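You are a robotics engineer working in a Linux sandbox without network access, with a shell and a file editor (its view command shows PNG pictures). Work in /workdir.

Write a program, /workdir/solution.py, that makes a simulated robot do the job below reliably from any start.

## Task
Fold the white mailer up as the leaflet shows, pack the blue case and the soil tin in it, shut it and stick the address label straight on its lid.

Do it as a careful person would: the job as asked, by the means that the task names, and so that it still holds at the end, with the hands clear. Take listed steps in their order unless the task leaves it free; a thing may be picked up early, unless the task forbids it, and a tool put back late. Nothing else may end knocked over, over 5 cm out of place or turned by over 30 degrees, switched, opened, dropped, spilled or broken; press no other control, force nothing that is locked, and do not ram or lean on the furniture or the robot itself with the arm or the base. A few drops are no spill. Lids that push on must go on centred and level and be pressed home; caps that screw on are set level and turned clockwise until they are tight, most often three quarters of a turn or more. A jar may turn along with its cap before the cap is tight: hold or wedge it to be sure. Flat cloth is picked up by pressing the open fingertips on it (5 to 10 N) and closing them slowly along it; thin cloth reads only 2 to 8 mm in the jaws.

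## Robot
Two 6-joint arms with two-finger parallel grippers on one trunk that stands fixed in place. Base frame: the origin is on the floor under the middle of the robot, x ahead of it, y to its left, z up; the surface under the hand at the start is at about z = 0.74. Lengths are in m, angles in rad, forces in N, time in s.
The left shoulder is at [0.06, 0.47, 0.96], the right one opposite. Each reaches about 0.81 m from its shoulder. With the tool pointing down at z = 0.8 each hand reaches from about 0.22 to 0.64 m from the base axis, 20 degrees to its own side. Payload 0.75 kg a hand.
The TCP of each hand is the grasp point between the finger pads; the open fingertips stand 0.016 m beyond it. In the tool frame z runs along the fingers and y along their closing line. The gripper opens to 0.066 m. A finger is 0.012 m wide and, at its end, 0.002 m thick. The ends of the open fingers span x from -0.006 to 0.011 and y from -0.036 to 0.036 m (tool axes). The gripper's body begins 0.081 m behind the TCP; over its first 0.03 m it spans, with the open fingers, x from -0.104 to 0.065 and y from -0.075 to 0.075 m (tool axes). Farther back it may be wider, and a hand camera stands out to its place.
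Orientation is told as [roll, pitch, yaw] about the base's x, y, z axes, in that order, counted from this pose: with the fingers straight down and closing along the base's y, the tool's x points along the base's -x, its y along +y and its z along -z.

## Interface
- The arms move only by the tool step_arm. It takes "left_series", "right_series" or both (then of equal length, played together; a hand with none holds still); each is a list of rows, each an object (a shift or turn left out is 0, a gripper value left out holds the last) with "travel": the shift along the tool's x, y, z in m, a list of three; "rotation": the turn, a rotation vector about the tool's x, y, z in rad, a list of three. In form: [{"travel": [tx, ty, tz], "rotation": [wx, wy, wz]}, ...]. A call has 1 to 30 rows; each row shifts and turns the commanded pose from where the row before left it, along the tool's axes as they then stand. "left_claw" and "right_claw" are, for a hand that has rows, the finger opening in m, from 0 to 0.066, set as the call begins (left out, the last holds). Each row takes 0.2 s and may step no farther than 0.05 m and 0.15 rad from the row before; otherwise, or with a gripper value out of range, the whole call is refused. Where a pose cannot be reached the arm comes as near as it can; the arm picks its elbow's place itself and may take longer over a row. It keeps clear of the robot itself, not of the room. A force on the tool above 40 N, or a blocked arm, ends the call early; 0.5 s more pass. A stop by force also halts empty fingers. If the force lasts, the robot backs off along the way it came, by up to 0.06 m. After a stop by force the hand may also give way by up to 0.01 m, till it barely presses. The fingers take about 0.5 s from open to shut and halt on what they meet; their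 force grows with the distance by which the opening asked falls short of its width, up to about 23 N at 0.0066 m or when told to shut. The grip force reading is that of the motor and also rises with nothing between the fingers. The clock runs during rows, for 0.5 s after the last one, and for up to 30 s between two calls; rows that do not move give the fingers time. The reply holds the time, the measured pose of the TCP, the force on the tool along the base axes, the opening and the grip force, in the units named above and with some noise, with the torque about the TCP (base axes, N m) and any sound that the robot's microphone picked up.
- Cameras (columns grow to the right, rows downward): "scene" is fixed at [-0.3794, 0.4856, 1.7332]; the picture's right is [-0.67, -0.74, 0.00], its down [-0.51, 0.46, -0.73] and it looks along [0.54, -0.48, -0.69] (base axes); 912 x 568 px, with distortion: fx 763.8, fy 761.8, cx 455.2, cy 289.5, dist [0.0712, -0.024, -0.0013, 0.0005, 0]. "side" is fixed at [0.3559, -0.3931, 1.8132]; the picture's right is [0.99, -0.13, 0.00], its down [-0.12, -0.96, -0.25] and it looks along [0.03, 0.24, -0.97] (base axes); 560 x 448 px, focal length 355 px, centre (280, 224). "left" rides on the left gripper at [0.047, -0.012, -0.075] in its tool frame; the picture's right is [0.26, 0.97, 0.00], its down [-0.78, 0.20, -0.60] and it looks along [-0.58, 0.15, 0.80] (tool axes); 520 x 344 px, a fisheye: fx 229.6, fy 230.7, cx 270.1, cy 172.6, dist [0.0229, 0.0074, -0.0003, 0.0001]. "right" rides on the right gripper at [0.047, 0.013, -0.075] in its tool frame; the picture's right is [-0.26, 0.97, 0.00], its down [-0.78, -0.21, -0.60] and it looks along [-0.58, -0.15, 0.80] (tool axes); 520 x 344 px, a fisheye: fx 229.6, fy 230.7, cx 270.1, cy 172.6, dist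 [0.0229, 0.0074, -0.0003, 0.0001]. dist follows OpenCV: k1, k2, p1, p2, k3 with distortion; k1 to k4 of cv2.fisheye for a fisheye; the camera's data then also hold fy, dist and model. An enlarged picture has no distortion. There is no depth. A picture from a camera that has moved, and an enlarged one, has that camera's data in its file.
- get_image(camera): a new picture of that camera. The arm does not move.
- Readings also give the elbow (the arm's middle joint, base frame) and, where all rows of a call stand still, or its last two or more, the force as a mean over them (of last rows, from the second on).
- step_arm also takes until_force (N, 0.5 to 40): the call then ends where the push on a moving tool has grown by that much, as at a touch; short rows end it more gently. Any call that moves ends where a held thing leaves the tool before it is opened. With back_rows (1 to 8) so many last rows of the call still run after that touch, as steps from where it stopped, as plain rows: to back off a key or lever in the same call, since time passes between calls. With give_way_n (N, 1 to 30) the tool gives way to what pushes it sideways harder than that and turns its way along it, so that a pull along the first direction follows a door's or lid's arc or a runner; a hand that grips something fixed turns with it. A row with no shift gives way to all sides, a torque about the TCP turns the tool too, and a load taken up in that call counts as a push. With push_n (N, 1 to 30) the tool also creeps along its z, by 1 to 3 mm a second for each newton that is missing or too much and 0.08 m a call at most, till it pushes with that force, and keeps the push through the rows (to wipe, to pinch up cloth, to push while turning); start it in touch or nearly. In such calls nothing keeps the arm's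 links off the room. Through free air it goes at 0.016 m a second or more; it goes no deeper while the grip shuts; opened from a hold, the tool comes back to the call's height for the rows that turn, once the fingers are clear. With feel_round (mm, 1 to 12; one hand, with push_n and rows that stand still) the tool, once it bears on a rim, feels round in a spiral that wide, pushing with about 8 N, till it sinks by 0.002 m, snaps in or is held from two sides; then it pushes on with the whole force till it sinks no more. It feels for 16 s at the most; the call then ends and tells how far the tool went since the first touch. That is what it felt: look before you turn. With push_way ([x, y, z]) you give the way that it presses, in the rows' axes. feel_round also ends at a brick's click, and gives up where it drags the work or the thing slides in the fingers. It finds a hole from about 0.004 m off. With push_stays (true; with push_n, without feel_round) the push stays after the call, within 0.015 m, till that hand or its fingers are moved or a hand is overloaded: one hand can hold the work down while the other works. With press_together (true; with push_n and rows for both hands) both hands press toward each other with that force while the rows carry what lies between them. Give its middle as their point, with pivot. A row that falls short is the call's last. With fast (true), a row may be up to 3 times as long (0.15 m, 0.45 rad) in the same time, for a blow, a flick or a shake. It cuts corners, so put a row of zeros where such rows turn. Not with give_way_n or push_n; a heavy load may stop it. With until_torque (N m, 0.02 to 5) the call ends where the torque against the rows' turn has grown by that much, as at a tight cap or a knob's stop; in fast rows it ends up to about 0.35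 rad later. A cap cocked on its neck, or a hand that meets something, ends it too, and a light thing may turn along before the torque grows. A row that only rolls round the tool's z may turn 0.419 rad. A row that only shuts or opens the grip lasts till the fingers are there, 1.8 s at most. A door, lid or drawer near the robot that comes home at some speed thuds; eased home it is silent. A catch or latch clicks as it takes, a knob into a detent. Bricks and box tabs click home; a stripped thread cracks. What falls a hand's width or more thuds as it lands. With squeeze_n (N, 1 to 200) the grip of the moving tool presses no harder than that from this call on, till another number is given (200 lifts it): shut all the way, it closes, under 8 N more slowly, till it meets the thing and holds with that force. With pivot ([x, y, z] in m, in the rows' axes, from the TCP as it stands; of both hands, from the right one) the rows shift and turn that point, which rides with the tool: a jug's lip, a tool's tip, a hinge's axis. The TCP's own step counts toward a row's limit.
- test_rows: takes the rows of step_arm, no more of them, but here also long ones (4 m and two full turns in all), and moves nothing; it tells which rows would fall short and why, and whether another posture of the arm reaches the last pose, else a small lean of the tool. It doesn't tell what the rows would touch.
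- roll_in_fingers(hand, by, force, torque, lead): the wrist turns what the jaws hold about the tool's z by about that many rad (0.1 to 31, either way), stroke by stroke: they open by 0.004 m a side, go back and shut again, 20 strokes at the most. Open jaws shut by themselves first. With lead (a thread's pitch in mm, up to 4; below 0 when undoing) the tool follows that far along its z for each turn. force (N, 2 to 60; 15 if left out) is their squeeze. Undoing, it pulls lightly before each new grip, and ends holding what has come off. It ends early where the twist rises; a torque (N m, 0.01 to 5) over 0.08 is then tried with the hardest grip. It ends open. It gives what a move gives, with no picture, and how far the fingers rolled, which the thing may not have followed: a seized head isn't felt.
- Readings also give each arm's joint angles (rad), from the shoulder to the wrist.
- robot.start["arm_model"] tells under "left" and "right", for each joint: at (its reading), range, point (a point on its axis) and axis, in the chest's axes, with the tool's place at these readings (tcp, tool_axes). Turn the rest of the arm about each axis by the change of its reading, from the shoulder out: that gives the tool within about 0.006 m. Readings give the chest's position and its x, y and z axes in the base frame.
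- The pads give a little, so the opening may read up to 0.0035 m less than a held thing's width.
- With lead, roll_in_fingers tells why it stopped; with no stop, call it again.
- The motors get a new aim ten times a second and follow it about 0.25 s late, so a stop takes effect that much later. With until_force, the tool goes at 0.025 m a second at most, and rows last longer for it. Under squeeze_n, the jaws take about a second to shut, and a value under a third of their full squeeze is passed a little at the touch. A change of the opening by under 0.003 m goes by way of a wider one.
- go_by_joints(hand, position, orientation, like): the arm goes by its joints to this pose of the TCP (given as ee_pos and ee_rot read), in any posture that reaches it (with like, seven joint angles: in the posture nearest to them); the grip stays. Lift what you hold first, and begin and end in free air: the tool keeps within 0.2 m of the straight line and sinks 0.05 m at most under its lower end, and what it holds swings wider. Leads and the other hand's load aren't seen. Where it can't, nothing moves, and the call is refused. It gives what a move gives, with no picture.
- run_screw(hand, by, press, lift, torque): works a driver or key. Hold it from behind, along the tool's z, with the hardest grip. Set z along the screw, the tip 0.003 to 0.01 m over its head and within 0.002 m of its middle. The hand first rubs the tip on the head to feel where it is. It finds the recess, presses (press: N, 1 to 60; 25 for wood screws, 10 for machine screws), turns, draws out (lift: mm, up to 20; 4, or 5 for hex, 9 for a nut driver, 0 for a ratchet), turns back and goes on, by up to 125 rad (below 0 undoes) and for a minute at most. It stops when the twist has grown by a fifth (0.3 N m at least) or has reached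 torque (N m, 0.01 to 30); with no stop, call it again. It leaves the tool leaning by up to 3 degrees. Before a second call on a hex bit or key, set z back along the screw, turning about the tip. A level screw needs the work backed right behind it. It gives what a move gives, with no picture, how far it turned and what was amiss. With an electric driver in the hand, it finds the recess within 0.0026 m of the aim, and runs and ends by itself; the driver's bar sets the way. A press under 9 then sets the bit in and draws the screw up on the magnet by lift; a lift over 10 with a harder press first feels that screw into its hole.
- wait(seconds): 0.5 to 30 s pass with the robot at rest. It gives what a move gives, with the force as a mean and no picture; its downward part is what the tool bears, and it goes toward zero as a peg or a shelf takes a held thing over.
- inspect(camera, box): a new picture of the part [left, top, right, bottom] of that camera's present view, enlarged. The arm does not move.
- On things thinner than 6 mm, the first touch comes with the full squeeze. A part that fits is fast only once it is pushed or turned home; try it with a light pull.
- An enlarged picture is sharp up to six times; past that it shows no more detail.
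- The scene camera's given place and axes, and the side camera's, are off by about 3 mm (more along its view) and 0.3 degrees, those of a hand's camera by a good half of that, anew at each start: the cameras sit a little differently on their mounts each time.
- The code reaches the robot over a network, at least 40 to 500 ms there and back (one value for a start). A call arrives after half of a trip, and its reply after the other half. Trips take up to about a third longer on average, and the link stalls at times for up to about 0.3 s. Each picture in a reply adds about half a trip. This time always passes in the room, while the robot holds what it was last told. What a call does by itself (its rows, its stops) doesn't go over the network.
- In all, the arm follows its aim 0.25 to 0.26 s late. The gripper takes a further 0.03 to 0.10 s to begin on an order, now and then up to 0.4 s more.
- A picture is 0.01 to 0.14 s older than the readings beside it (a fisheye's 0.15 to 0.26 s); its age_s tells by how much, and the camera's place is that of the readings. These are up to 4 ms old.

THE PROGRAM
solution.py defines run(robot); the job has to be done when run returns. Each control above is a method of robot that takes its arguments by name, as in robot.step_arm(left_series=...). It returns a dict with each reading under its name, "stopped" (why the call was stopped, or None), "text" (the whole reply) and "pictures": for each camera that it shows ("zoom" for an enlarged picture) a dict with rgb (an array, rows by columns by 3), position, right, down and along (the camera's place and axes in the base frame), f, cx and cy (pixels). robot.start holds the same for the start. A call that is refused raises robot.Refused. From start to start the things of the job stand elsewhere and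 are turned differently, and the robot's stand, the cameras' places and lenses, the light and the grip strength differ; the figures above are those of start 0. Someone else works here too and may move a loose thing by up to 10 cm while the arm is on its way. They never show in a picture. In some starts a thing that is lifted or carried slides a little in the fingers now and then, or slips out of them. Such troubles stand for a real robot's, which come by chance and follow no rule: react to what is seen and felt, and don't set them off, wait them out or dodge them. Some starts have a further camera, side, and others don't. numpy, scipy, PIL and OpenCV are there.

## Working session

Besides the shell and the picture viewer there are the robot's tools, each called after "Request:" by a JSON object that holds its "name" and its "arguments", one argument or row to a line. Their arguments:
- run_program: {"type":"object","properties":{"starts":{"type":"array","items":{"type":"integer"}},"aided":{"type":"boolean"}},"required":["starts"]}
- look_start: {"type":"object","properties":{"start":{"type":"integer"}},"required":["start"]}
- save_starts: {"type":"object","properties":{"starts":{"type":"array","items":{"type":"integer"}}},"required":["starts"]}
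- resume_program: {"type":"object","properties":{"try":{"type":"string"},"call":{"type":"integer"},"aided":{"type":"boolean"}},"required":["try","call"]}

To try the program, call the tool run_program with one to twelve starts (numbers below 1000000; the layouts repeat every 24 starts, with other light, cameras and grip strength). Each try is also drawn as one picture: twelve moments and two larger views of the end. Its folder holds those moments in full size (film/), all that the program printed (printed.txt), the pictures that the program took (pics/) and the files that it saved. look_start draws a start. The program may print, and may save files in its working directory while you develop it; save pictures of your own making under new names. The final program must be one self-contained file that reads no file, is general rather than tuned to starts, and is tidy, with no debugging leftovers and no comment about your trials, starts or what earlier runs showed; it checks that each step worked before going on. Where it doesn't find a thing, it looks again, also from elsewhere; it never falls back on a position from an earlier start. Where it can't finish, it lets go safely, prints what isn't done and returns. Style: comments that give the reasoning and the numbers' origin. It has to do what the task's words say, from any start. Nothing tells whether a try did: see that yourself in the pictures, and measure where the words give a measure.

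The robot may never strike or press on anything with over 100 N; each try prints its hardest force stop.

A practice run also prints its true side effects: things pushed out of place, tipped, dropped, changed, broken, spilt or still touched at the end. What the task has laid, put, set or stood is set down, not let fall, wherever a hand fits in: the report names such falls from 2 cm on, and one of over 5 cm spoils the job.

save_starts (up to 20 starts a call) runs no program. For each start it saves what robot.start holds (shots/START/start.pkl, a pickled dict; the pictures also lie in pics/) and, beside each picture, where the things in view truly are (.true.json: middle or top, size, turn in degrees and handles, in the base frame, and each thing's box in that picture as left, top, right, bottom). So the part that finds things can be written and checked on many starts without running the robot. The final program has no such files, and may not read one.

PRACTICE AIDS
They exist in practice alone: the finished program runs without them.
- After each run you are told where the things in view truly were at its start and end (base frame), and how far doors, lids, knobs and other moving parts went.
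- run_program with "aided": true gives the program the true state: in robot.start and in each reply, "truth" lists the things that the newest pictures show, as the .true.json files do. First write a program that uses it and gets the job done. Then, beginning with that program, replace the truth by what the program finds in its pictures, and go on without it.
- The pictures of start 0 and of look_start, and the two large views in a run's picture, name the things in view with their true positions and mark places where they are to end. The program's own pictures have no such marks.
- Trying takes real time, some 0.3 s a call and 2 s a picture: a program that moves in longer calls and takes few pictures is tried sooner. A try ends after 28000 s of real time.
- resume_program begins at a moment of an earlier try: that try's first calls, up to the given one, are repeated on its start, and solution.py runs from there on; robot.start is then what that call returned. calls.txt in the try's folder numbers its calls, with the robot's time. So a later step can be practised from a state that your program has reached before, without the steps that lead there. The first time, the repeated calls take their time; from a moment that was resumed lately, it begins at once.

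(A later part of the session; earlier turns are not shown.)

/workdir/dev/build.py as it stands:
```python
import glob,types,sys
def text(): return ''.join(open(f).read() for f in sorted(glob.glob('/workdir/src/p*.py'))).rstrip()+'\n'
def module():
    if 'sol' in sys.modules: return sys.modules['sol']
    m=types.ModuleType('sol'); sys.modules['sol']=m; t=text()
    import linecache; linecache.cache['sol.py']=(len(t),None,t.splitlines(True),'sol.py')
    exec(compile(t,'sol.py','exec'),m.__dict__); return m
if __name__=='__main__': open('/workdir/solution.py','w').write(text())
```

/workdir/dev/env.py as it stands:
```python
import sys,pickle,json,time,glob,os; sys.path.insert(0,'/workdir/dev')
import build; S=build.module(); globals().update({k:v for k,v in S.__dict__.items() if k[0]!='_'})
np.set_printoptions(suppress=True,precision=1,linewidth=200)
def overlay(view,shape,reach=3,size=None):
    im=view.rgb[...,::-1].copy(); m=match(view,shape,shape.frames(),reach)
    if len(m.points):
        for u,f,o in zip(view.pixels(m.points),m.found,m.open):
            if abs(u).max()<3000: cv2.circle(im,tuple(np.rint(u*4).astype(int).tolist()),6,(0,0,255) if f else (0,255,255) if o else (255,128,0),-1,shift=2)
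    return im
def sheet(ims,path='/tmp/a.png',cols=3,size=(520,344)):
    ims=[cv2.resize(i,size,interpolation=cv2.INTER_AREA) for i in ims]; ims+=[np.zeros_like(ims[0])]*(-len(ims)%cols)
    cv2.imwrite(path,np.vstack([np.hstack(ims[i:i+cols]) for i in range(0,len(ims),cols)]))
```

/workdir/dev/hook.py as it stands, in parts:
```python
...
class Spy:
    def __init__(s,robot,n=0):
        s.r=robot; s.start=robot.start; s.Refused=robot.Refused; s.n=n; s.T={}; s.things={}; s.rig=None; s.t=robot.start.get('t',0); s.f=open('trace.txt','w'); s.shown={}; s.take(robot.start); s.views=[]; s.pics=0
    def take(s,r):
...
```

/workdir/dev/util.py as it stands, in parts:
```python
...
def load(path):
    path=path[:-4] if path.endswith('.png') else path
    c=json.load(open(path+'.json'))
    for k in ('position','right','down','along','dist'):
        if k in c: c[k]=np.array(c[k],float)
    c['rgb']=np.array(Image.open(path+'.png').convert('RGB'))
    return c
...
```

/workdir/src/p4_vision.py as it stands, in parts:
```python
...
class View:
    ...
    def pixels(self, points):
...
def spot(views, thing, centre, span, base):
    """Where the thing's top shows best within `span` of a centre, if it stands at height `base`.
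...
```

```bash
cd /workdir; cat src/p4_vision.py
```

```text
# ---------------------------------------------------------------------------------------------
# Vision: the models' outlines are fitted to the edges in the pictures
# ---------------------------------------------------------------------------------------------

# Spreads (mm along, and rad about, a camera's axes). The mounts' are those that the task gives.
FIXED_MOUNT = np.r_[3, 3, 6, np.radians([0.3, 0.3, 0.3])]
HAND_MOUNT = np.r_[1.7, 1.7, 2.5, np.radians([0.2, 0.2, 0.2])]
FIXED_SHAKE = np.r_[1.0, 1.0, 1.0, np.radians([0.01, 0.01, 0.05])]      # left over in one picture
HAND_SHAKE = np.r_[0.5, 0.5, 0.5, np.radians([0.15, 0.15, 0.15])]
JOINT_SPREAD = np.radians([1.5, 1.5, 1.5, 3, 3, 3])


class Camera:
    def __init__(self, hand=None):
        self.hand = hand
        self.error = np.zeros(6)        # of its mount


class View:
    """One picture, with its lens and its place."""

    def __init__(self, picture, camera):
        self.camera, self.shake = camera, np.zeros(6)
        self.lens = {key: picture.get(key) for key in ("f", "fy", "cx", "cy", "dist", "model")}
        self.told = Pose(1e3 * np.array(picture["position"]) - TABLE,
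                         np.c_[picture["right"], picture["down"], picture["along"]])
        if camera.hand:
            self.q, self.told = camera.hand.q, camera.hand.told.inverse() @ self.told
        self.rgb = np.asarray(picture["rgb"])
        r, g, b = np.moveaxis(cv2.GaussianBlur(self.rgb.astype(np.float32), (0, 0), 0.7), -1, 0)
        # Shade changes a colour's level but hardly its ratios. The table's green stands about 0.3
        # above the mean of red and blue, card about 0; r + b - g sets the two furthest apart.
        self.green = np.clip(((g - (r + b) / 2) / ((r + g + b) / 3 + 10) - 0.06) / 0.08, 0, 1) * (g > r)
        self.white = r + b - g
        self.layers = {"blue": 2 * (b - r) / (b + r + 40), "red": np.log(r + 30), "grey": 3 * np.log(r + g + b + 90)}
        # The arms are the only dark grey things near the card.
        self.dark = (self.white < 0.36 * np.percentile(self.white[::4, ::4], 99)) & (self.green < 0.5)
        if self.lens["model"] == "fisheye":     # its picture fades to black at 1.1 rad from the middle
            rows, columns = np.indices(r.shape)
            rim = np.hypot(columns - self.lens["cx"], rows - self.lens["cy"]) > 1.14 * self.lens["f"]
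            self.dark[rim], self.green[rim] = True, 0
        self.card = (~self.dark - 2.5 * self.green).astype(np.float32)      # for or against card lying there

    def pose(self):
        hand, error = self.camera.hand, self.camera.error + self.shake
        mount = self.told @ Pose(error[:3], rotation(error[3:]))
        return hand.chain(self.q + hand.offset)[0] @ mount if hand else mount

    def pixels(self, points):
        x, y, z = np.moveaxis(self.pose().inverse()(points), -1, 0)
        lens = self.lens
        if lens["model"] == "fisheye":
            r = np.hypot(x, y) + 1e-9
            angle = np.arctan2(r, z)
            scale = angle * np.polyval(np.r_[lens["dist"][::-1], 1], angle ** 2) / r
            u, v = x * scale, y * scale
        else:
            u, v = x / np.maximum(z, 1), y / np.maximum(z, 1)
            if lens["dist"] is not None:
                k1, k2, p1, p2, k3 = lens["dist"]
                r2 = np.minimum(u * u + v * v, 1)
                scale = np.polyval([k3, k2, k1, 1], r2)
                u, v = (u * scale + 2 * p1 * u * v + p2 * (r2 + 2 * u * u),
                        v * scale + 2 * p2 * u * v + p1 * (r2 + 2 * v * v))
        return np.stack([lens["f"] * u + lens["cx"], (lens["fy"] or lens["f"]) * v + lens["cy"]], -1)

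    def sample(self, points, *layers):
        """Each layer's values at points of the room; nan outside the picture."""
        where = np.moveaxis(self.pixels(points)[..., ::-1], -1, 0)
        return [map_coordinates(layer, where, np.float32, order=1, cval=np.nan) for layer in layers]


Match = namedtuple("Match", "panel points across offset found open")


def card_edges(view, points, across, reach):
    """Looks for the end of something white within `reach` of each point, along `across`.

    Returns the offsets of the edges, which were found, and which points the robot doesn't hide.
    """
    pixel = np.median(np.linalg.norm(points - view.pose().p, axis=1)) / view.lens["f"]
    step = np.clip(0.6 * pixel, 0.5, 2)
    n, far = int(np.ceil(reach / step)), int(np.ceil(4.5 / step)) + 2
    offsets = np.arange(-n - far, n + far + 1) * step
    white, green, dark = view.sample(points[:, None] + offsets[:, None] * across[:, None],
                                     view.white, view.green, view.dark)

    def shifted(layer, k):
        return layer[:, far + k:far + k + 2 * n + 1]

    drop, greening = shifted(white, -2) - shifted(white, 2), shifted(green, 2) - shifted(green, -2)
    robot = dark > 0.5
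    # Card in shade may be no whiter than the lit table; there the change to green has to do.
    drop = np.maximum(drop * (drop > 0.17 * shifted(white, -2) + 4), 25 * greening * (greening > 0.6))
    good = (drop > 0) & (shifted(green, -3) < 0.5) & ~shifted(robot, -3) & ~shifted(robot, far)
    offsets = offsets[far:-far]
    best = np.where(good, drop / (1 + 0.5 * (offsets / reach) ** 2), 0).argmax(1)
    found = good[np.arange(len(best)), best]
    hidden = shifted(robot, -far)[:, n] | shifted(robot, far)[:, n] | np.isnan(drop[:, n])
    return offsets[best], found, found | ~hidden


def match(view, shape, frames, reach, panels=None):
    index, points, across, _ = shape.edges(frames, view.pose().p, panels)
    if len(index) == 0:
        return Match(index, points, across, np.zeros(0), index > 0, index > 0)
    return Match(index, points, across, *card_edges(view, points, across, reach))


def fit(views, shape, spreads, reaches=(10, 6, 3, 3), prior=None, calibrate=False):
    """Moves the values named in `spreads` until the shape's outline lies on the edges.

    This is robust Gauss-Newton with each value tied to its prior by its spread. To calibrate, the
    cameras' mounts and the arms' joint offsets move as well. Returns the spreads that remain.
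    """
    keys, prior = list(spreads), prior or dict(shape.state)
    values = np.array([shape[key] - prior[key] for key in keys], float)
    unknowns = [(values, [spreads[key] for key in keys])]
    unknowns += [(view.shake, HAND_SHAKE if view.camera.hand else FIXED_SHAKE) for view in views]
    for camera in dict.fromkeys(view.camera for view in views if calibrate):
        unknowns.append((camera.error, HAND_MOUNT if camera.hand else FIXED_MOUNT))
        if camera.hand:
            unknowns.append((camera.hand.offset, JOINT_SPREAD))
    ends = np.cumsum([len(vector) for vector, _ in unknowns])
    columns = {id(vector): slice(end - len(vector), end) for (vector, _), end in zip(unknowns, ends)}
    tie = np.concatenate([spread for _, spread in unknowns]) ** -2.0
    for reach in reaches:
        frames, rows, offsets = shape.frames(), [], []
        twists = np.array([shape.twists(key, frames) for key in keys])
        for view in views:
            m = match(view, shape, frames, reach)
            lever = np.c_[m.across, np.cross(m.points, m.across)][m.found]
            J, eye, hand = np.zeros((len(lever), len(tie))), view.pose(), view.camera.hand
            J[:, :len(keys)] = np.einsum("kni,ni->nk", twists[:, m.panel[m.found]], lever)
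            J[:, columns[id(view.shake)]] = -lever @ np.r_[np.c_[eye.R.T, np.zeros((3, 3))], twist(eye.p, eye.R.T)].T
            if calibrate:
                J[:, columns[id(view.camera.error)]] = J[:, columns[id(view.shake)]]
                if hand:
                    J[:, columns[id(hand.offset)]] = -lever @ hand.chain(view.q + hand.offset)[1].T
            rows.append(J)
            offsets.append(m.offset[m.found])
        J, offsets = np.vstack(rows), np.concatenate(offsets)
        now, change = np.concatenate([vector for vector, _ in unknowns]), np.zeros(len(tie))
        for scale in reach * np.array([1, 0.6, 0.4, 0.3]):
            # Neighbouring points share their errors, so each counts as good to 1.5 mm only.
            weight = 1 / (1 + ((offsets - J @ change) / scale) ** 2) ** 2 / 1.5 ** 2
            H = J.T @ (J * weight[:, None]) + np.diag(tie)
            change = np.linalg.solve(H, J.T @ (weight * offsets) - tie * now)
        for vector, _ in unknowns:
            vector += change[columns[id(vector)]]
        shape.state.update({key: prior[key] + value for key, value in zip(keys, values)})
    return dict(zip(keys, np.sqrt(np.diag(np.linalg.inv(H)))))


def agreement(views, shape, panels=None, reach=2.5):
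    """How many points of the outline lie on edges, and how many are open to view."""
    frames = shape.frames()
    matches = [match(view, shape, frames, reach, panels) for view in views]
    return (sum((m.found / (1 + (m.offset / reach) ** 2)).sum() for m in matches),
            sum(m.open.sum() for m in matches))


def merit(views, shape, panels=None, reach=2.5):
    """Rates a shape by its outline, and by how well its silhouette covers card and spares the table.

    The silhouette still counts where an edge is in shade or behind an arm. 60 square mm of it
    weigh as much as one point of the outline.
    """
    found, shown = agreement(views, shape, panels, reach)
    frames, index, area = shape.frames(), shape.rim[:, 0].astype(int), 0
    outline = (frames[index] @ Pose(shape.rim[:, 2:5])).p
    for view in views:
        mask, pixels = np.zeros(view.card.shape, np.uint8), np.rint(view.pixels(outline)).astype(np.int32)
        for polygon in np.split(pixels, np.flatnonzero(np.diff(index)) + 1):
            cv2.fillPoly(mask, [polygon], 1)
        pixel = np.linalg.norm(frames.p[0] - view.pose().p) / view.lens["f"]
        area += cv2.mean(view.card, mask)[0] * cv2.countNonZero(mask) * pixel ** 2
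    return found - 0.5 * shown + area / 60


def search(views, shape, xs, ys, yaws):
    """Copies of the shape, best first, put where it would hide the table and have green round it."""
    places = grid(shape["x"] + xs, shape["y"] + ys, shape["yaw"] + yaws)
    moves, scores = flat(*places.T) @ shape.frame().inverse(), np.zeros(len(places))
    frames, step = shape.frames(), xs[1] - xs[0]
    for view in views:
        _, points, across, free = shape.edges(frames, view.pose().p)
        if free.sum() < 10:
            continue
        keep = np.flatnonzero(free)[::1 + free.sum() // 70]
        blur = 0.4 * step * view.lens["f"] / np.linalg.norm(frames.p[0] - view.pose().p)
        for sign, layer in ((1, view.green), (-1, view.card)):
            probes = (points + sign * 0.7 * step * across)[keep]
            scores += np.nan_to_num(view.sample(moves(probes), cv2.GaussianBlur(layer, (0, 0), blur))[0]).mean(1)
    while scores.max() > -np.inf:
        best = places[scores.argmax()]
        yield shape.but(dict(zip(("x", "y", "yaw"), best)))
        scores[(np.abs(places - best) < 2.5 * np.array([step, step, yaws[1] - yaws[0]])).all(1)] = -np.inf


def scan(views, shape, crease):
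    """Tries a crease at all its angles. To win, another angle must be clearly better than the present one."""
    options = [{crease: angle} for angle in range(-10, 131, 5)]
    if crease[0] == "outer":
        # A side wall is locked, or else each of its two upper creases has been bent or has not.
        options = [rolled_wall(crease[1]), side_wall(crease[1], 0, 0, 10)]
        options += [side_wall(crease[1], angle, rim, inner) for angle in range(15, 80, 10) for rim in (0, 40) for inner in (15, 60)]
    panels = shape.carried_by(crease)
    scores = [merit(views, shape.but(option), panels, 4) - min(abs(option[crease] - shape[crease]) / 3, 5) for option in options]
    shape.state.update(options[np.argmax(scores)])


def measure(views, shape, creases=(), span=0, swing=0):
    """The shape with its place and some creases fitted; a place is sought within `span` mm and `swing` degrees."""
    guesses = [shape.but({})]
    if span:
        shifts = np.arange(-span, span + 1, min(span / 4, 20))
        guesses += itertools.islice(search(views, shape, shifts, shifts, np.arange(-swing, swing + 1, min(swing / 4, 10))),
                                    3 if span < 100 else 8)
    for guess in guesses:
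        for view in views:
            view.shake[:] = 0
        fit(views, guess, dict(x=20, y=20, yaw=7), (25, 15, 8, 4) if span > 100 else (12, 7, 4))
    guesses = sorted(guesses, key=lambda guess: -merit(views, guess))[:2]
    # A crease far from what is expected would drag the place along, so the old place gets its chance too.
    for guess in guesses + [shape.but({})] * bool(span and creases):
        for crease in creases:
            scan(views, guess, crease)
        fit(views, guess, {**dict(x=15, y=15, yaw=5), **dict.fromkeys(creases, 5)}, (7, 4, 3))
        guesses.append(guess)
    return max(guesses, key=lambda guess: merit(views, guess))


def spot(views, thing, centre, span, base):
    """Where the thing's top shows best within `span` of a centre, if it stands at height `base`.

    Each picture is laid onto the plane of that top. The score is the mean agreement, up to 1,
    between the directions of the slopes there and those of the outline, in the pictures that see
    it best. A round thing may be lighter or darker than what lies behind, so its directions count
    with doubled angles. Returns the score and the thing's frame.
    """
    cell, half = 1.5, 38
    axis = cell * np.arange(-int(span / cell) - half, int(span / cell) + half + 1)
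    plane = grid(centre[0] + axis, centre[1] + axis, [base + thing.size[2]]).reshape(len(axis), len(axis), 3)
    power, fields = 1 + thing.round, []
    for view in views:
        pixel = np.linalg.norm(view.pose().p - plane[len(axis) // 2, len(axis) // 2]) / view.lens["f"]
        layer = cv2.GaussianBlur(view.layers[thing.layer], (0, 0), max(0.5 * cell / pixel, 0.3))
        slope = np.nan_to_num(np.tensordot([1, 1j], np.gradient(view.sample(plane, layer)[0]), 1))
        field = (slope / (np.abs(slope) + 0.03)) ** power
        fields.append(np.stack([field.real, field.imag], -1).astype(np.float32))

    def template(yaw):
        points, normals = (thing.outline @ [1, 1j] * np.exp(1j * np.radians(yaw))).T
        drawn = np.zeros((2 * half + 1, 2 * half + 1), complex)
        np.add.at(drawn, tuple(np.rint(np.array([points.real, points.imag]) / cell + half).astype(int)), normals ** power)
        return cv2.GaussianBlur(np.stack([drawn.real, drawn.imag], -1).astype(np.float32), (0, 0), 0.6) / len(points)

    total, best = sum(fields), (-np.inf,)
    for yaw in [0] if thing.round else range(0, 180, 2):
        _, score, _, (j, i) = cv2.minMaxLoc(cv2.matchTemplate(total, template(yaw), cv2.TM_CCORR))
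        best = max(best, (score, i, j, yaw))
    _, i, j, yaw = best
    scores = [(field[i:i + 2 * half + 1, j:j + 2 * half + 1] * template(yaw)).sum() for field in fields]
    # Of the two turns that look alike, that with y away from the robot suits the label on its feeder.
    return np.mean(sorted(scores)[-2:]), Pose((*plane[i + half, j + half, :2], base), turn(Z, yaw - 180))
```

```bash
cd /workdir; cat src/p3_shapes.py; cat /tmp/v.py dev/look_test.py dev/find_test.py
```

```text
# ---------------------------------------------------------------------------------------------
# Models of the things, measured in enlarged pictures
# ---------------------------------------------------------------------------------------------

CARD = 3.0      # the card's thickness; the creases lie half way through it
Panel = namedtuple("Panel", "parent hinge axis outline")


def mirrored(half):
    return half + [(-x, y) for x, y in reversed(half)]


def mailer_panels():
    """The flat blank. A crease's angle counts from flat, and grows as its panel folds inward."""
    panels = {
        "floor": Panel(None, None, None, mirrored([(93, -59), (93, 59)])),
        "front": Panel("floor", (0, -59), -X, mirrored([(0, -108), (11, -117.3), (90, -117.3), (90, -59)])),
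        "back": Panel("floor", (0, 59), X, mirrored([(90, 59), (90, 117)])),
        "lid": Panel("back", (0, 117), X, mirrored([(82.5, 117), (82.5, 231.5)])),
        "tuck": Panel("lid", (0, 231.5), X, mirrored([(78.5, 231.5), (78.5, 262.5), (76.8, 271), (72, 278),
                                                     (65, 282.8), (56.5, 284.5)])),
    }
    ear = [(90, 62), (146.3, 66), (146.3, 99.3), (121, 113.5), (90, 115.3)]
    inner = [(158, 57), (216, 53.8), (216, 43), (219.5, 41), (219.5, 21), (216, 19)]
    for s in SIDES:
        for name, parent, x, outline in (
                ("front ear", "front", 90, [(x, -y) for x, y in ear]),
                ("back ear", "back", 90, ear),
                ("wing", "lid", 82.5, [(82.5, 120), (92, 122), (99, 126), (107, 132), (114, 140), (121, 149),
                                       (132.5, 168.5), (132.5, 208.5), (82.5, 225.5)]),
                ("outer", "floor", 93, [(93, -60.8), (151, -60.8), (151, 60.8), (93, 60.8)]),
                ("rim", ("outer", s), 151, [(151, -58), (158, -57), (158, 57), (151, 58)]),
                ("inner", ("rim", s), 158, inner + [(x, -y) for x, y in reversed(inner)])):
            panels[name, s] = Panel(parent, (s * x, 0), -s * Y, [(s * x, y) for x, y in outline])
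    return panels


def side_wall(s, outer, rim, inner):
    return {("outer", s): outer, ("rim", s): rim, ("inner", s): inner}


def rolled_wall(s):
    """With its tabs in their slots, the inner wall hangs straight down."""
    return side_wall(s, 90, 80, 100)


class Shape:
    """Flat panels joined by creases. Its state holds its place, its turn and each crease's angle."""

    def __init__(self, panels, thickness=0.0, **state):
        self.panels, self.thickness = panels, thickness
        self.names = list(panels)
        self.state = dict.fromkeys(["x", "y", "z", "roll", "pitch", "yaw"] + self.names[1:], 0.0)
        self.state.update(state)
        creases = {name: (np.array([*p.hinge, 0]), p.axis) for name, p in panels.items() if p.parent}
        rim, face, self.hulls = [], [], []
        for i, (name, panel) in enumerate(panels.items()):
            corners = np.c_[panel.outline, np.zeros(len(panel.outline))]
            if np.cross(corners, np.roll(corners, -1, 0))[:, 2].sum() < 0:
                corners = corners[::-1]
            joints = [creases[n] for n in creases if name in (n, panels[n].parent)]
            for a, b in zip(corners, np.roll(corners, -1, 0)):
                cut = not any(np.abs(np.cross([a - c, b - c], axis)).max() < 0.1 for c, axis in joints)
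                count = int(round(np.linalg.norm(b - a) / 7))
                rim += [(i, cut, *(a + (b - a) * (k + 0.5) / count), *np.cross(unit(b - a), Z)) for k in range(count)]
            hull = cv2.convexHull(corners[:, :2].astype(np.float32))[:, 0]
            normals = unit((np.roll(hull, -1, 0) - hull)[:, ::-1] * (1, -1))
            self.hulls.append((normals.T, (normals * hull).sum(1)))
            inside = grid(*[np.arange(a + 3, b, 6) for a, b in zip(hull.min(0), hull.max(0))])
            face += [(i, x, y, 0) for x, y in inside[self.covers(i, inside, -2)]]
        self.rim, self.face = np.array(rim), np.array(face)

    def __getitem__(self, key):
        return self.state[key]

    def but(self, changes):
        """A copy with other values in its state."""
        other = copy.copy(self)
        other.state = {**self.state, **changes}
        return other

    def frame(self):
        return flat(self["x"], self["y"], self["yaw"])

    def covers(self, index, points, margin=0.0):
        normals, distances = self.hulls[index]
        return (points[:, :2] @ normals < distances + margin).all(1)

    def folds(self):
        """Each panel's frame within the shape's own."""
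        frames = {None: Pose()}
        for name, panel in self.panels.items():
            hinge = about(np.array([*panel.hinge, self.thickness / 2]), panel.axis, self[name]) if panel.parent else Pose()
            frames[name] = frames[panel.parent] @ hinge
        return frames

    def frames(self):
        """The panels' frames in the room."""
        body = self.frame() @ Pose(self["z"] * Z, turn(X, self["roll"]) @ turn(Y, self["pitch"]))
        folds = self.folds()
        return body @ stack([folds[name] for name in self.names])

    def points(self):
        """Points all over the panels, in the room."""
        both = np.vstack([self.face, self.rim[:, [0, 2, 3, 4]]])
        return (self.frames()[both[:, 0].astype(int)] @ Pose(both[:, 1:] + self.thickness / 2 * Z)).p

    def carried_by(self, crease):
        """Which panels move with a crease."""
        moved = {crease}
        for name, panel in self.panels.items():
            if panel.parent in moved:
                moved.add(name)
        return np.array([name in moved for name in self.names])

    def twists(self, key, frames):
        """How each panel moves per mm or degree of one value of the state."""
        moved = np.ones(len(self.names))
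        if key in ("x", "y", "z"):
            return np.outer(moved, np.eye(6)["xyz".index(key)])
        if key in self.panels:
            frame, panel = frames[self.names.index(key)], self.panels[key]
            point, axis, moved = frame((*panel.hinge, self.thickness / 2)), frame.R @ panel.axis, self.carried_by(key)
        else:
            point, axis = frames.p[0], frames.R[0][:, ("roll", "pitch", "yaw").index(key)]
        return np.outer(moved, np.radians(twist(point, axis)))

    def hits(self, frames, eye, points):
        """For each panel, how far behind each point the line of sight meets it (inf for never)."""
        depth = np.full((len(self.names), len(points)), np.inf)
        distance = np.linalg.norm(points - eye, axis=1)
        inward = frames.inverse()
        for i, (origin, local) in enumerate(zip(inward(eye), inward(points))):
            t = (self.thickness / 2 - origin[2]) / (local[:, 2] - origin[2] + 1e-9)
            met = (t > 0) & self.covers(i, origin + t[:, None] * (local - origin), 1.0)
            depth[i, met] = ((t - 1) * distance)[met]
        return depth

    def edges(self, frames, eye, panels=None):
        """Points of the outline that should show from `eye`.

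        Returns their panels, their places, the outward direction square to the line of sight,
        and whether they stand against the background rather than against more card.
        """
        rim = self.rim if panels is None else self.rim[panels[self.rim[:, 0].astype(int)]]
        index, cut = rim[:, 0].astype(int), rim[:, 1] > 0
        at = frames[index] @ Pose(rim[:, 2:5] + self.thickness / 2 * Z)
        outward, normal, sight = (at.R @ rim[:, 5:, None])[..., 0], at.R[..., 2], unit(at.p - eye)
        facing = -(normal * sight).sum(1)
        across = unit(np.cross(np.cross(normal, outward), sight))
        across *= np.sign((across * outward).sum(1))[:, None]
        # A cut edge shows where the near face ends, a crease where its rounded back does; both
        # look 0.7 mm smaller than they are.
        points = at.p + self.thickness / 2 * np.where(cut[:, None], np.sign(facing)[:, None] * normal, across)
        points -= 0.7 * outward
        inside, beyond = np.split(self.hits(frames, eye, np.r_[points - 2 * across, points + 4 * across]), 2, axis=1)
        inside[index, np.arange(len(index))] = beyond[index, np.arange(len(index))] = np.inf
        free = np.isinf(beyond.min(0))
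        brown = cut & ((outward * sight).sum(1) < -0.35) & (beyond.min(0) > -2)
        shows = (inside.min(0) > -1) & (np.abs(facing) > 0.2) & (free | brown)
        return index[shows], points[shows], across[shows], free[shows]


def rectangle(width, length, sign=1):
    """Points round a rectangle, with the direction in which it grows brighter (sign 1: inward)."""
    sides = [(u * half + v * t, -sign * u) for u, v, half, span in ((X, Y, width / 2, length / 2), (Y, X, length / 2, width / 2))
             for t in np.arange(2 - span, span - 1)]
    return np.array(sides + [(-p, -n) for p, n in sides])[..., :2]


class Thing:
    """A loose thing, known by the outline of its top in one colour layer of the pictures."""

    def __init__(self, name, size, layer, outline, base):
        self.name, self.size, self.layer, self.outline = name, np.array(size), layer, outline
        self.frame = Pose(base * Z)         # under its middle
        self.round = layer == "grey"
        self.grip, self.placed = None, False

    def points(self):
        return self.frame(block(*[(-half, half) for half in self.size[:2] / 2], (0, self.size[2])))


BOARD, FEEDER = 8.0, 75.0       # heights of the board under the case and the tin, and of the label feeder


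def loose_things():
    """The case has a blue frame round a white sticker; the grey tin shows only by its circle."""
    circle = np.array([(22 * polar(X, Y, a), polar(X, Y, a)) for a in range(0, 360, 3)])[..., :2]
    return (Thing("blue case", (100, 34, 18), "blue", np.r_[rectangle(100, 34), rectangle(87, 24, -1)], BOARD),
            Thing("soil tin", (44, 44, 18), "grey", circle, BOARD),
            Thing("address label", (70, 85, 0), "red", rectangle(70, 85), FEEDER))


import sys; sys.path.insert(0,'/workdir/dev')
from env import *; import hook
ims=[]
for a in sys.argv[2:]:
    run,n=a.split(':'); d=pickle.load(open(f'/workdir/runs/{run}/look{n}.pkl','rb'))
    print(a,{hook.short(k):round(v) for k,v in d['got'].state.items() if abs(v)>1},[ (round(x[0]),x[1]) for x in (agreement([v],d['got']) for v in d['views'])])
    print('   true',{hook.short(k):round(v[0]) for k,v in d['T'].items() if abs(v[0])>1})
    ims+=[overlay(v,d['got']) for v in d['views']][:int(sys.argv[1])]
sheet(ims)
import sys; sys.path.insert(0,'/workdir/dev')
from env import *; import hook
from multiprocessing import Pool
def one(run):
    fs=sorted(glob.glob(f'/workdir/runs/{run}/look*.pkl'),key=lambda f:int(f.split('look')[-1][:-4])); g=None; out=[]; cpu=0; E=[]
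    for f in fs:
        d=pickle.load(open(f,'rb')); views=d['views']; cr=d['creases']; pl=lambda m:np.array([m['x'],m['y'],m['yaw']])
        if d['place'] is None: continue
        if g is None: g=wrap(pl(d['got'])-d['place'],np.array([1e4,1e4,360]))
        if not views: continue
        t0=time.process_time(); m=measure(views,d['prior'],cr); a,b=agreement(views,m); mode=0
        if a<.8*b or any(abs(m[c]-d['prior'][c])>8 for c in cr): m=measure(views,d['prior'],cr,40,20); mode=1; a,b=agreement(views,m)
        cpu+=time.process_time()-t0
        e=wrap(pl(m)-d['place']-g,np.array([1e4,1e4,360])); E.append(e)
        bad=[f'{hook.short(c)}={m[c]:.0f}({d["T"][c][0]:.0f}; prior {d["prior"][c]:.0f})' for c in cr if c in d['T'] and d['T'][c][1]>=d['n']-6 and abs(m[c]-d['T'][c][0])>4.5]
        if bad or (abs(e)>(5,5,2)).any() or a<.5*b: out.append(f'  {run} {d["n"]} v{len(views)} mode{mode} {e} {a:.0f}/{b} '+' '.join(bad))
    return f'{run}: {len(E)} looks rms {np.sqrt(np.mean(np.square(E),0))} cpu {cpu:.0f}\n'+''.join(o+'\n' for o in out)
if __name__=='__main__':
    if os.environ.get('AREA'): S.AREA=float(os.environ['AREA'])
    runs=[os.path.basename(d) for a in sys.argv[1:] for d in sorted(glob.glob(f'/workdir/runs/{a}*'))]
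    with Pool(2) as p:
        for o in p.imap(one,runs): print(o,end='')
import sys; sys.path.insert(0,'/workdir/dev')
from env import *; import hook
ims=[]
for f in sorted(sum((glob.glob(f'/workdir/runs/{a}*/find*.pkl') for a in sys.argv[1:]),[])):
    d=pickle.load(open(f,'rb')); th=d['thing']; V=d['views']; t=d['things'].get(th.name)
    n=len(V)//2 if len(V)>3 else len(V); V=V[:n]
    sc,fr=spot(V,th,d['prior'].p,60,d['prior'].p[2]); each=[round(float(spot([v],th,fr.p,2,fr.p[2])[0]),2) for v in V]
    far=[round(float(spot(V,th,fr.p+o,50,fr.p[2])[0]),2) for o in ((120,0,0),(-120,0,0),(0,120,0),(0,-120,0))]
    print(f[14:],th.name,round(float(sc),2),each,'else',far,'err',fr.p[:2]-1e3*np.array(t['centre'][:2]) if t else None)
    if sc<.5:
        for v in V:
            im=v.rgb[...,::-1].copy()
            for u in v.pixels(fr(np.c_[th.outline[::4,0],np.full(len(th.outline[::4]),th.size[2])])): cv2.circle(im,tuple(np.rint(u).astype(int).tolist()),1,(0,0,255),-1)
            ims.append(im)
if ims: sheet(ims[:12])
```

```bash
cd /workdir; grep -nE 'LOOK.* L=' runs/085_start*/trace.txt | cut -c1-150 | sed 's/runs\/085_//; s/trace.txt//'; ls runs/085_start13/look5[4-9]* runs/085_start14/look50* runs/085_start14/look51* runs/085_start3/find4*; sed -n 1,40p dev/env.py
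```

```text
start0/:976:   LOOK 417 19 -101 err [0.3 0.4 0.4] L=0(-0) agree 197/269 cpu 0.8
start0/:1045:   LOOK 416 20 -99 err [0.3 0.1 0.5] BW=83(83) L=24(24) rW=103(104) lW=103(103) agree 186/232 cpu 0.7
start0/:1072:   LOOK 427 16 -90 unsure err [ 0.5 -0.2  0.2] L=82(97) agree 183/217 cpu 1.0 WRONG
start0/:1079:   LOOK 427 17 -90 unsure err [ 0.4 -0.4  0.2] L=87(97?) agree 317/390 cpu 2.4
start0/:1122:   LOOK 334 -30 -88 unsure err [ 0.5 -0.2  0.5] L=83(91) agree 183/218 cpu 1.7 WRONG
start0/:1129:   LOOK 334 -30 -88 err [ 0.5 -0.1  0.4] L=87(91?) agree 419/454 cpu 1.0
start13/:565:   LOOK 379 38 -82 err [-0.6  0.9  0. ] L=-1(-0) agree 209/291 cpu 0.6
start13/:637:   LOOK 383 35 -81 err [ 0.3 -0.3 -0. ] BW=83(84) L=23(22) rW=100(104) lW=100(103) agree 121/123 cpu 0.6
start13/:663:   LOOK 391 36 -74 unsure err [-0.6 -0.3 -0.4] L=24(98) agree 106/124 cpu 1.1 WRONG
start13/:670:   LOOK 391 36 -74 err [-0.7 -0.6 -0.1] L=92(98?) agree 332/381 cpu 0.6
start13/:692:   LOOK 391 33 -73 unsure err [-0.3 -0.2 -0. ] L=35(93) agree 95/124 cpu 1.2 WRONG
start13/:699:   LOOK 391 33 -73 err [-0.3 -0.2 -0.2] L=91(93?) agree 305/340 cpu 1.0
start14/:504:   LOOK 388 20 -91 err [ 0.2 -0.8  0.4] L=-1(-0) agree 302/385 cpu 0.7
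start14/:575:   LOOK 392 18 -91 err [ 1.1 -1.2  0.3] BW=84(84) L=20(21) rW=103(104) lW=102(103) agree 179/231 cpu 0.6
start14/:600:   LOOK 392 18 -90 unsure err [ 1.  -0.5  0.5] L=84(97) agree 150/183 cpu 1.0 WRONG
start14/:607:   LOOK 392 19 -90 err [ 1.2 -0.1  0.2] L=91(97?) agree 326/405 cpu 0.6
start14/:628:   LOOK 393 16 -89 unsure err [ 1.  -0.7  0.1] L=84(91) agree 199/228 cpu 0.9 WRONG
start14/:635:   LOOK 393 16 -89 err [ 0.9 -0.3  0.1] L=86(91?) agree 385/435 cpu 0.6
start3/:580:   LOOK 346 12 -90 err [-1.5  0.1  0.1] L=-1(0) agree 247/322 cpu 0.9
start3/:669:   LOOK 394 -5 -90 err [0.7 0.7 0. ] BW=85(84) L=20(21) rW=100(104) lW=99(103) agree 144/196 cpu 0.7
start3/:695:   LOOK 397 -6 -87 err [1.5 0.8 0. ] L=95(98) agree 136/148 cpu 0.5
start3/:717:   LOOK 397 -9 -86 unsure err [ 0.7  0.8 -0.1] L=82(92) agree 180/255 cpu 1.5 WRONG
start3/:724:   LOOK 397 -10 -86 err [ 0.4  1.1 -0.1] L=85(92?) agree 388/457 cpu 0.7
runs/085_start13/look542.pkl
runs/085_start13/look547.pkl
runs/085_start13/look564.pkl
runs/085_start13/look57.pkl
runs/085_start13/look570.pkl
runs/085_start13/look575.pkl
runs/085_start13/look588.pkl
runs/085_start13/look594.pkl
runs/085_start14/look508.pkl
runs/085_start14/look514.pkl
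runs/085_start14/look519.pkl
runs/085_start3/find403.pkl
runs/085_start3/find416.pkl
runs/085_start3/find431.pkl
runs/085_start3/find446.pkl
runs/085_start3/find454.pkl
runs/085_start3/find476.pkl
import sys,pickle,json,time,glob,os; sys.path.insert(0,'/workdir/dev')
import build; S=build.module(); globals().update({k:v for k,v in S.__dict__.items() if k[0]!='_'})
np.set_printoptions(suppress=True,precision=1,linewidth=200)
def overlay(view,shape,reach=3,size=None):
    im=view.rgb[...,::-1].copy(); m=match(view,shape,shape.frames(),reach)
    if len(m.points):
        for u,f,o in zip(view.pixels(m.points),m.found,m.open):
            if abs(u).max()<3000: cv2.circle(im,tuple(np.rint(u*4).astype(int).tolist()),6,(0,0,255) if f else (0,255,255) if o else (255,128,0),-1,shift=2)
    return im
def sheet(ims,path='/tmp/a.png',cols=3,size=(520,344)):
    ims=[cv2.resize(i,size,interpolation=cv2.INTER_AREA) for i in ims]; ims+=[np.zeros_like(ims[0])]*(-len(ims)%cols)
    cv2.imwrite(path,np.vstack([np.hstack(ims[i:i+cols]) for i in range(0,len(ims),cols)]))
```

```bash
cd /workdir; python /tmp/v.py 4 085_start13:564 085_start13:570 085_start14:508 085_start14:514; cp /tmp/a.png /tmp/a1.png; cat > /tmp/f.py <<'EOF'
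import sys; sys.path.insert(0,'/workdir/dev')
from env import *; import hook
d=pickle.load(open('/workdir/runs/085_start3/find416.pkl','rb')); th=d['thing']; V=d['views']; t=d['things'][th.name]; c=1e3*np.array(t['centre'])-TABLE-9*Z
print(d['prior'].p,c,len(V))
ims=[]
for v in V:
    im=v.rgb[...,::-1].copy()
    for u in v.pixels(c+np.c_[th.outline[::4,0],np.full(len(th.outline[::4]),th.size[2])]): cv2.circle(im,tuple(np.rint(u).astype(int).tolist()),1,(0,0,255),-1)
    ims.append(im); print(round(float(spot([v],th,c,4,8)[0]),2),end=' ')
print(spot(V[:2],th,d['prior'].p,100,8)[0],spot(V[:2],th,d['prior'].p,100,8)[1].p)
sheet(ims)
EOF
python /tmp/f.py
```

```text
085_start13:564 {'x': 391, 'y': 36, 'yaw': -74, 'FW': 84, 'BW': 83, 'L': 24, 'T': 82, 'rFE': 90, 'rBE': 90, 'rW': 100, 'rO': 89, 'rR': 80, 'rI': 100, 'lFE': 90, 'lBE': 90, 'lW': 100, 'lO': 89, 'lR': 80, 'lI': 100} [(50, np.int64(66)), (57, np.int64(58))]
   true {'rBE': 90, 'rR': 85, 'rO': 90, 'rI': 94, 'lBE': 90, 'rW': 103, 'lI': 95, 'lR': 84, 'rFE': 90, 'lO': 90, 'BW': 84, 'lW': 103, 'lFE': 90, 'L': 98, 'FW': 84, 'T': 80}
085_start13:570 {'x': 391, 'y': 36, 'yaw': -74, 'FW': 84, 'BW': 83, 'L': 92, 'T': 82, 'rFE': 90, 'rBE': 90, 'rW': 100, 'rO': 89, 'rR': 80, 'rI': 100, 'lFE': 90, 'lBE': 90, 'lW': 100, 'lO': 89, 'lR': 80, 'lI': 100} [(72, np.int64(77)), (89, np.int64(90)), (94, np.int64(109)), (78, np.int64(105))]
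   true {'rBE': 90, 'rR': 85, 'rO': 90, 'rI': 94, 'lBE': 90, 'rW': 103, 'lI': 95, 'lR': 84, 'rFE': 90, 'lO': 90, 'BW': 84, 'lW': 103, 'lFE': 90, 'L': 98, 'FW': 84, 'T': 80}
085_start14:508 {'x': 392, 'y': 18, 'yaw': -90, 'FW': 84, 'BW': 84, 'L': 84, 'T': 82, 'rFE': 90, 'rBE': 90, 'rW': 103, 'rO': 90, 'rR': 80, 'rI': 100, 'lFE': 90, 'lBE': 90, 'lW': 102, 'lO': 89, 'lR': 80, 'lI': 100} [(85, np.int64(107)), (65, np.int64(76))]
   true {'lO': 90, 'lBE': 90, 'BW': 84, 'lR': 81, 'lFE': 90, 'FW': 84, 'lI': 99, 'lW': 103, 'L': 97, 'rO': 90, 'rBE': 90, 'rI': 95, 'rR': 84, 'rFE': 90, 'rW': 103, 'T': 81}
085_start14:514 {'x': 392, 'y': 19, 'yaw': -90, 'FW': 84, 'BW': 84, 'L': 91, 'T': 82, 'rFE': 90, 'rBE': 90, 'rW': 103, 'rO': 90, 'rR': 80, 'rI': 100, 'lFE': 90, 'lBE': 90, 'lW': 102, 'lO': 89, 'lR': 80, 'lI': 100} [(101, np.int64(121)), (52, np.int64(59)), (84, np.int64(109)), (88, np.int64(116))]
   true {'lO': 90, 'lBE': 90, 'BW': 84, 'lR': 81, 'lFE': 90, 'FW': 84, 'lI': 99, 'lW': 103, 'L': 97, 'rO': 90, 'rBE': 90, 'rI': 95, 'rR': 84, 'rFE': 90, 'rW': 103, 'T': 81}
[ 559. -353.    8.] [ 605. -292.    8.] 9
0.11 0.18 0.36 0.0 0.27 0.41 0.35 0.45 0.41 0.29898572 [ 655.  -300.5    8. ]
```

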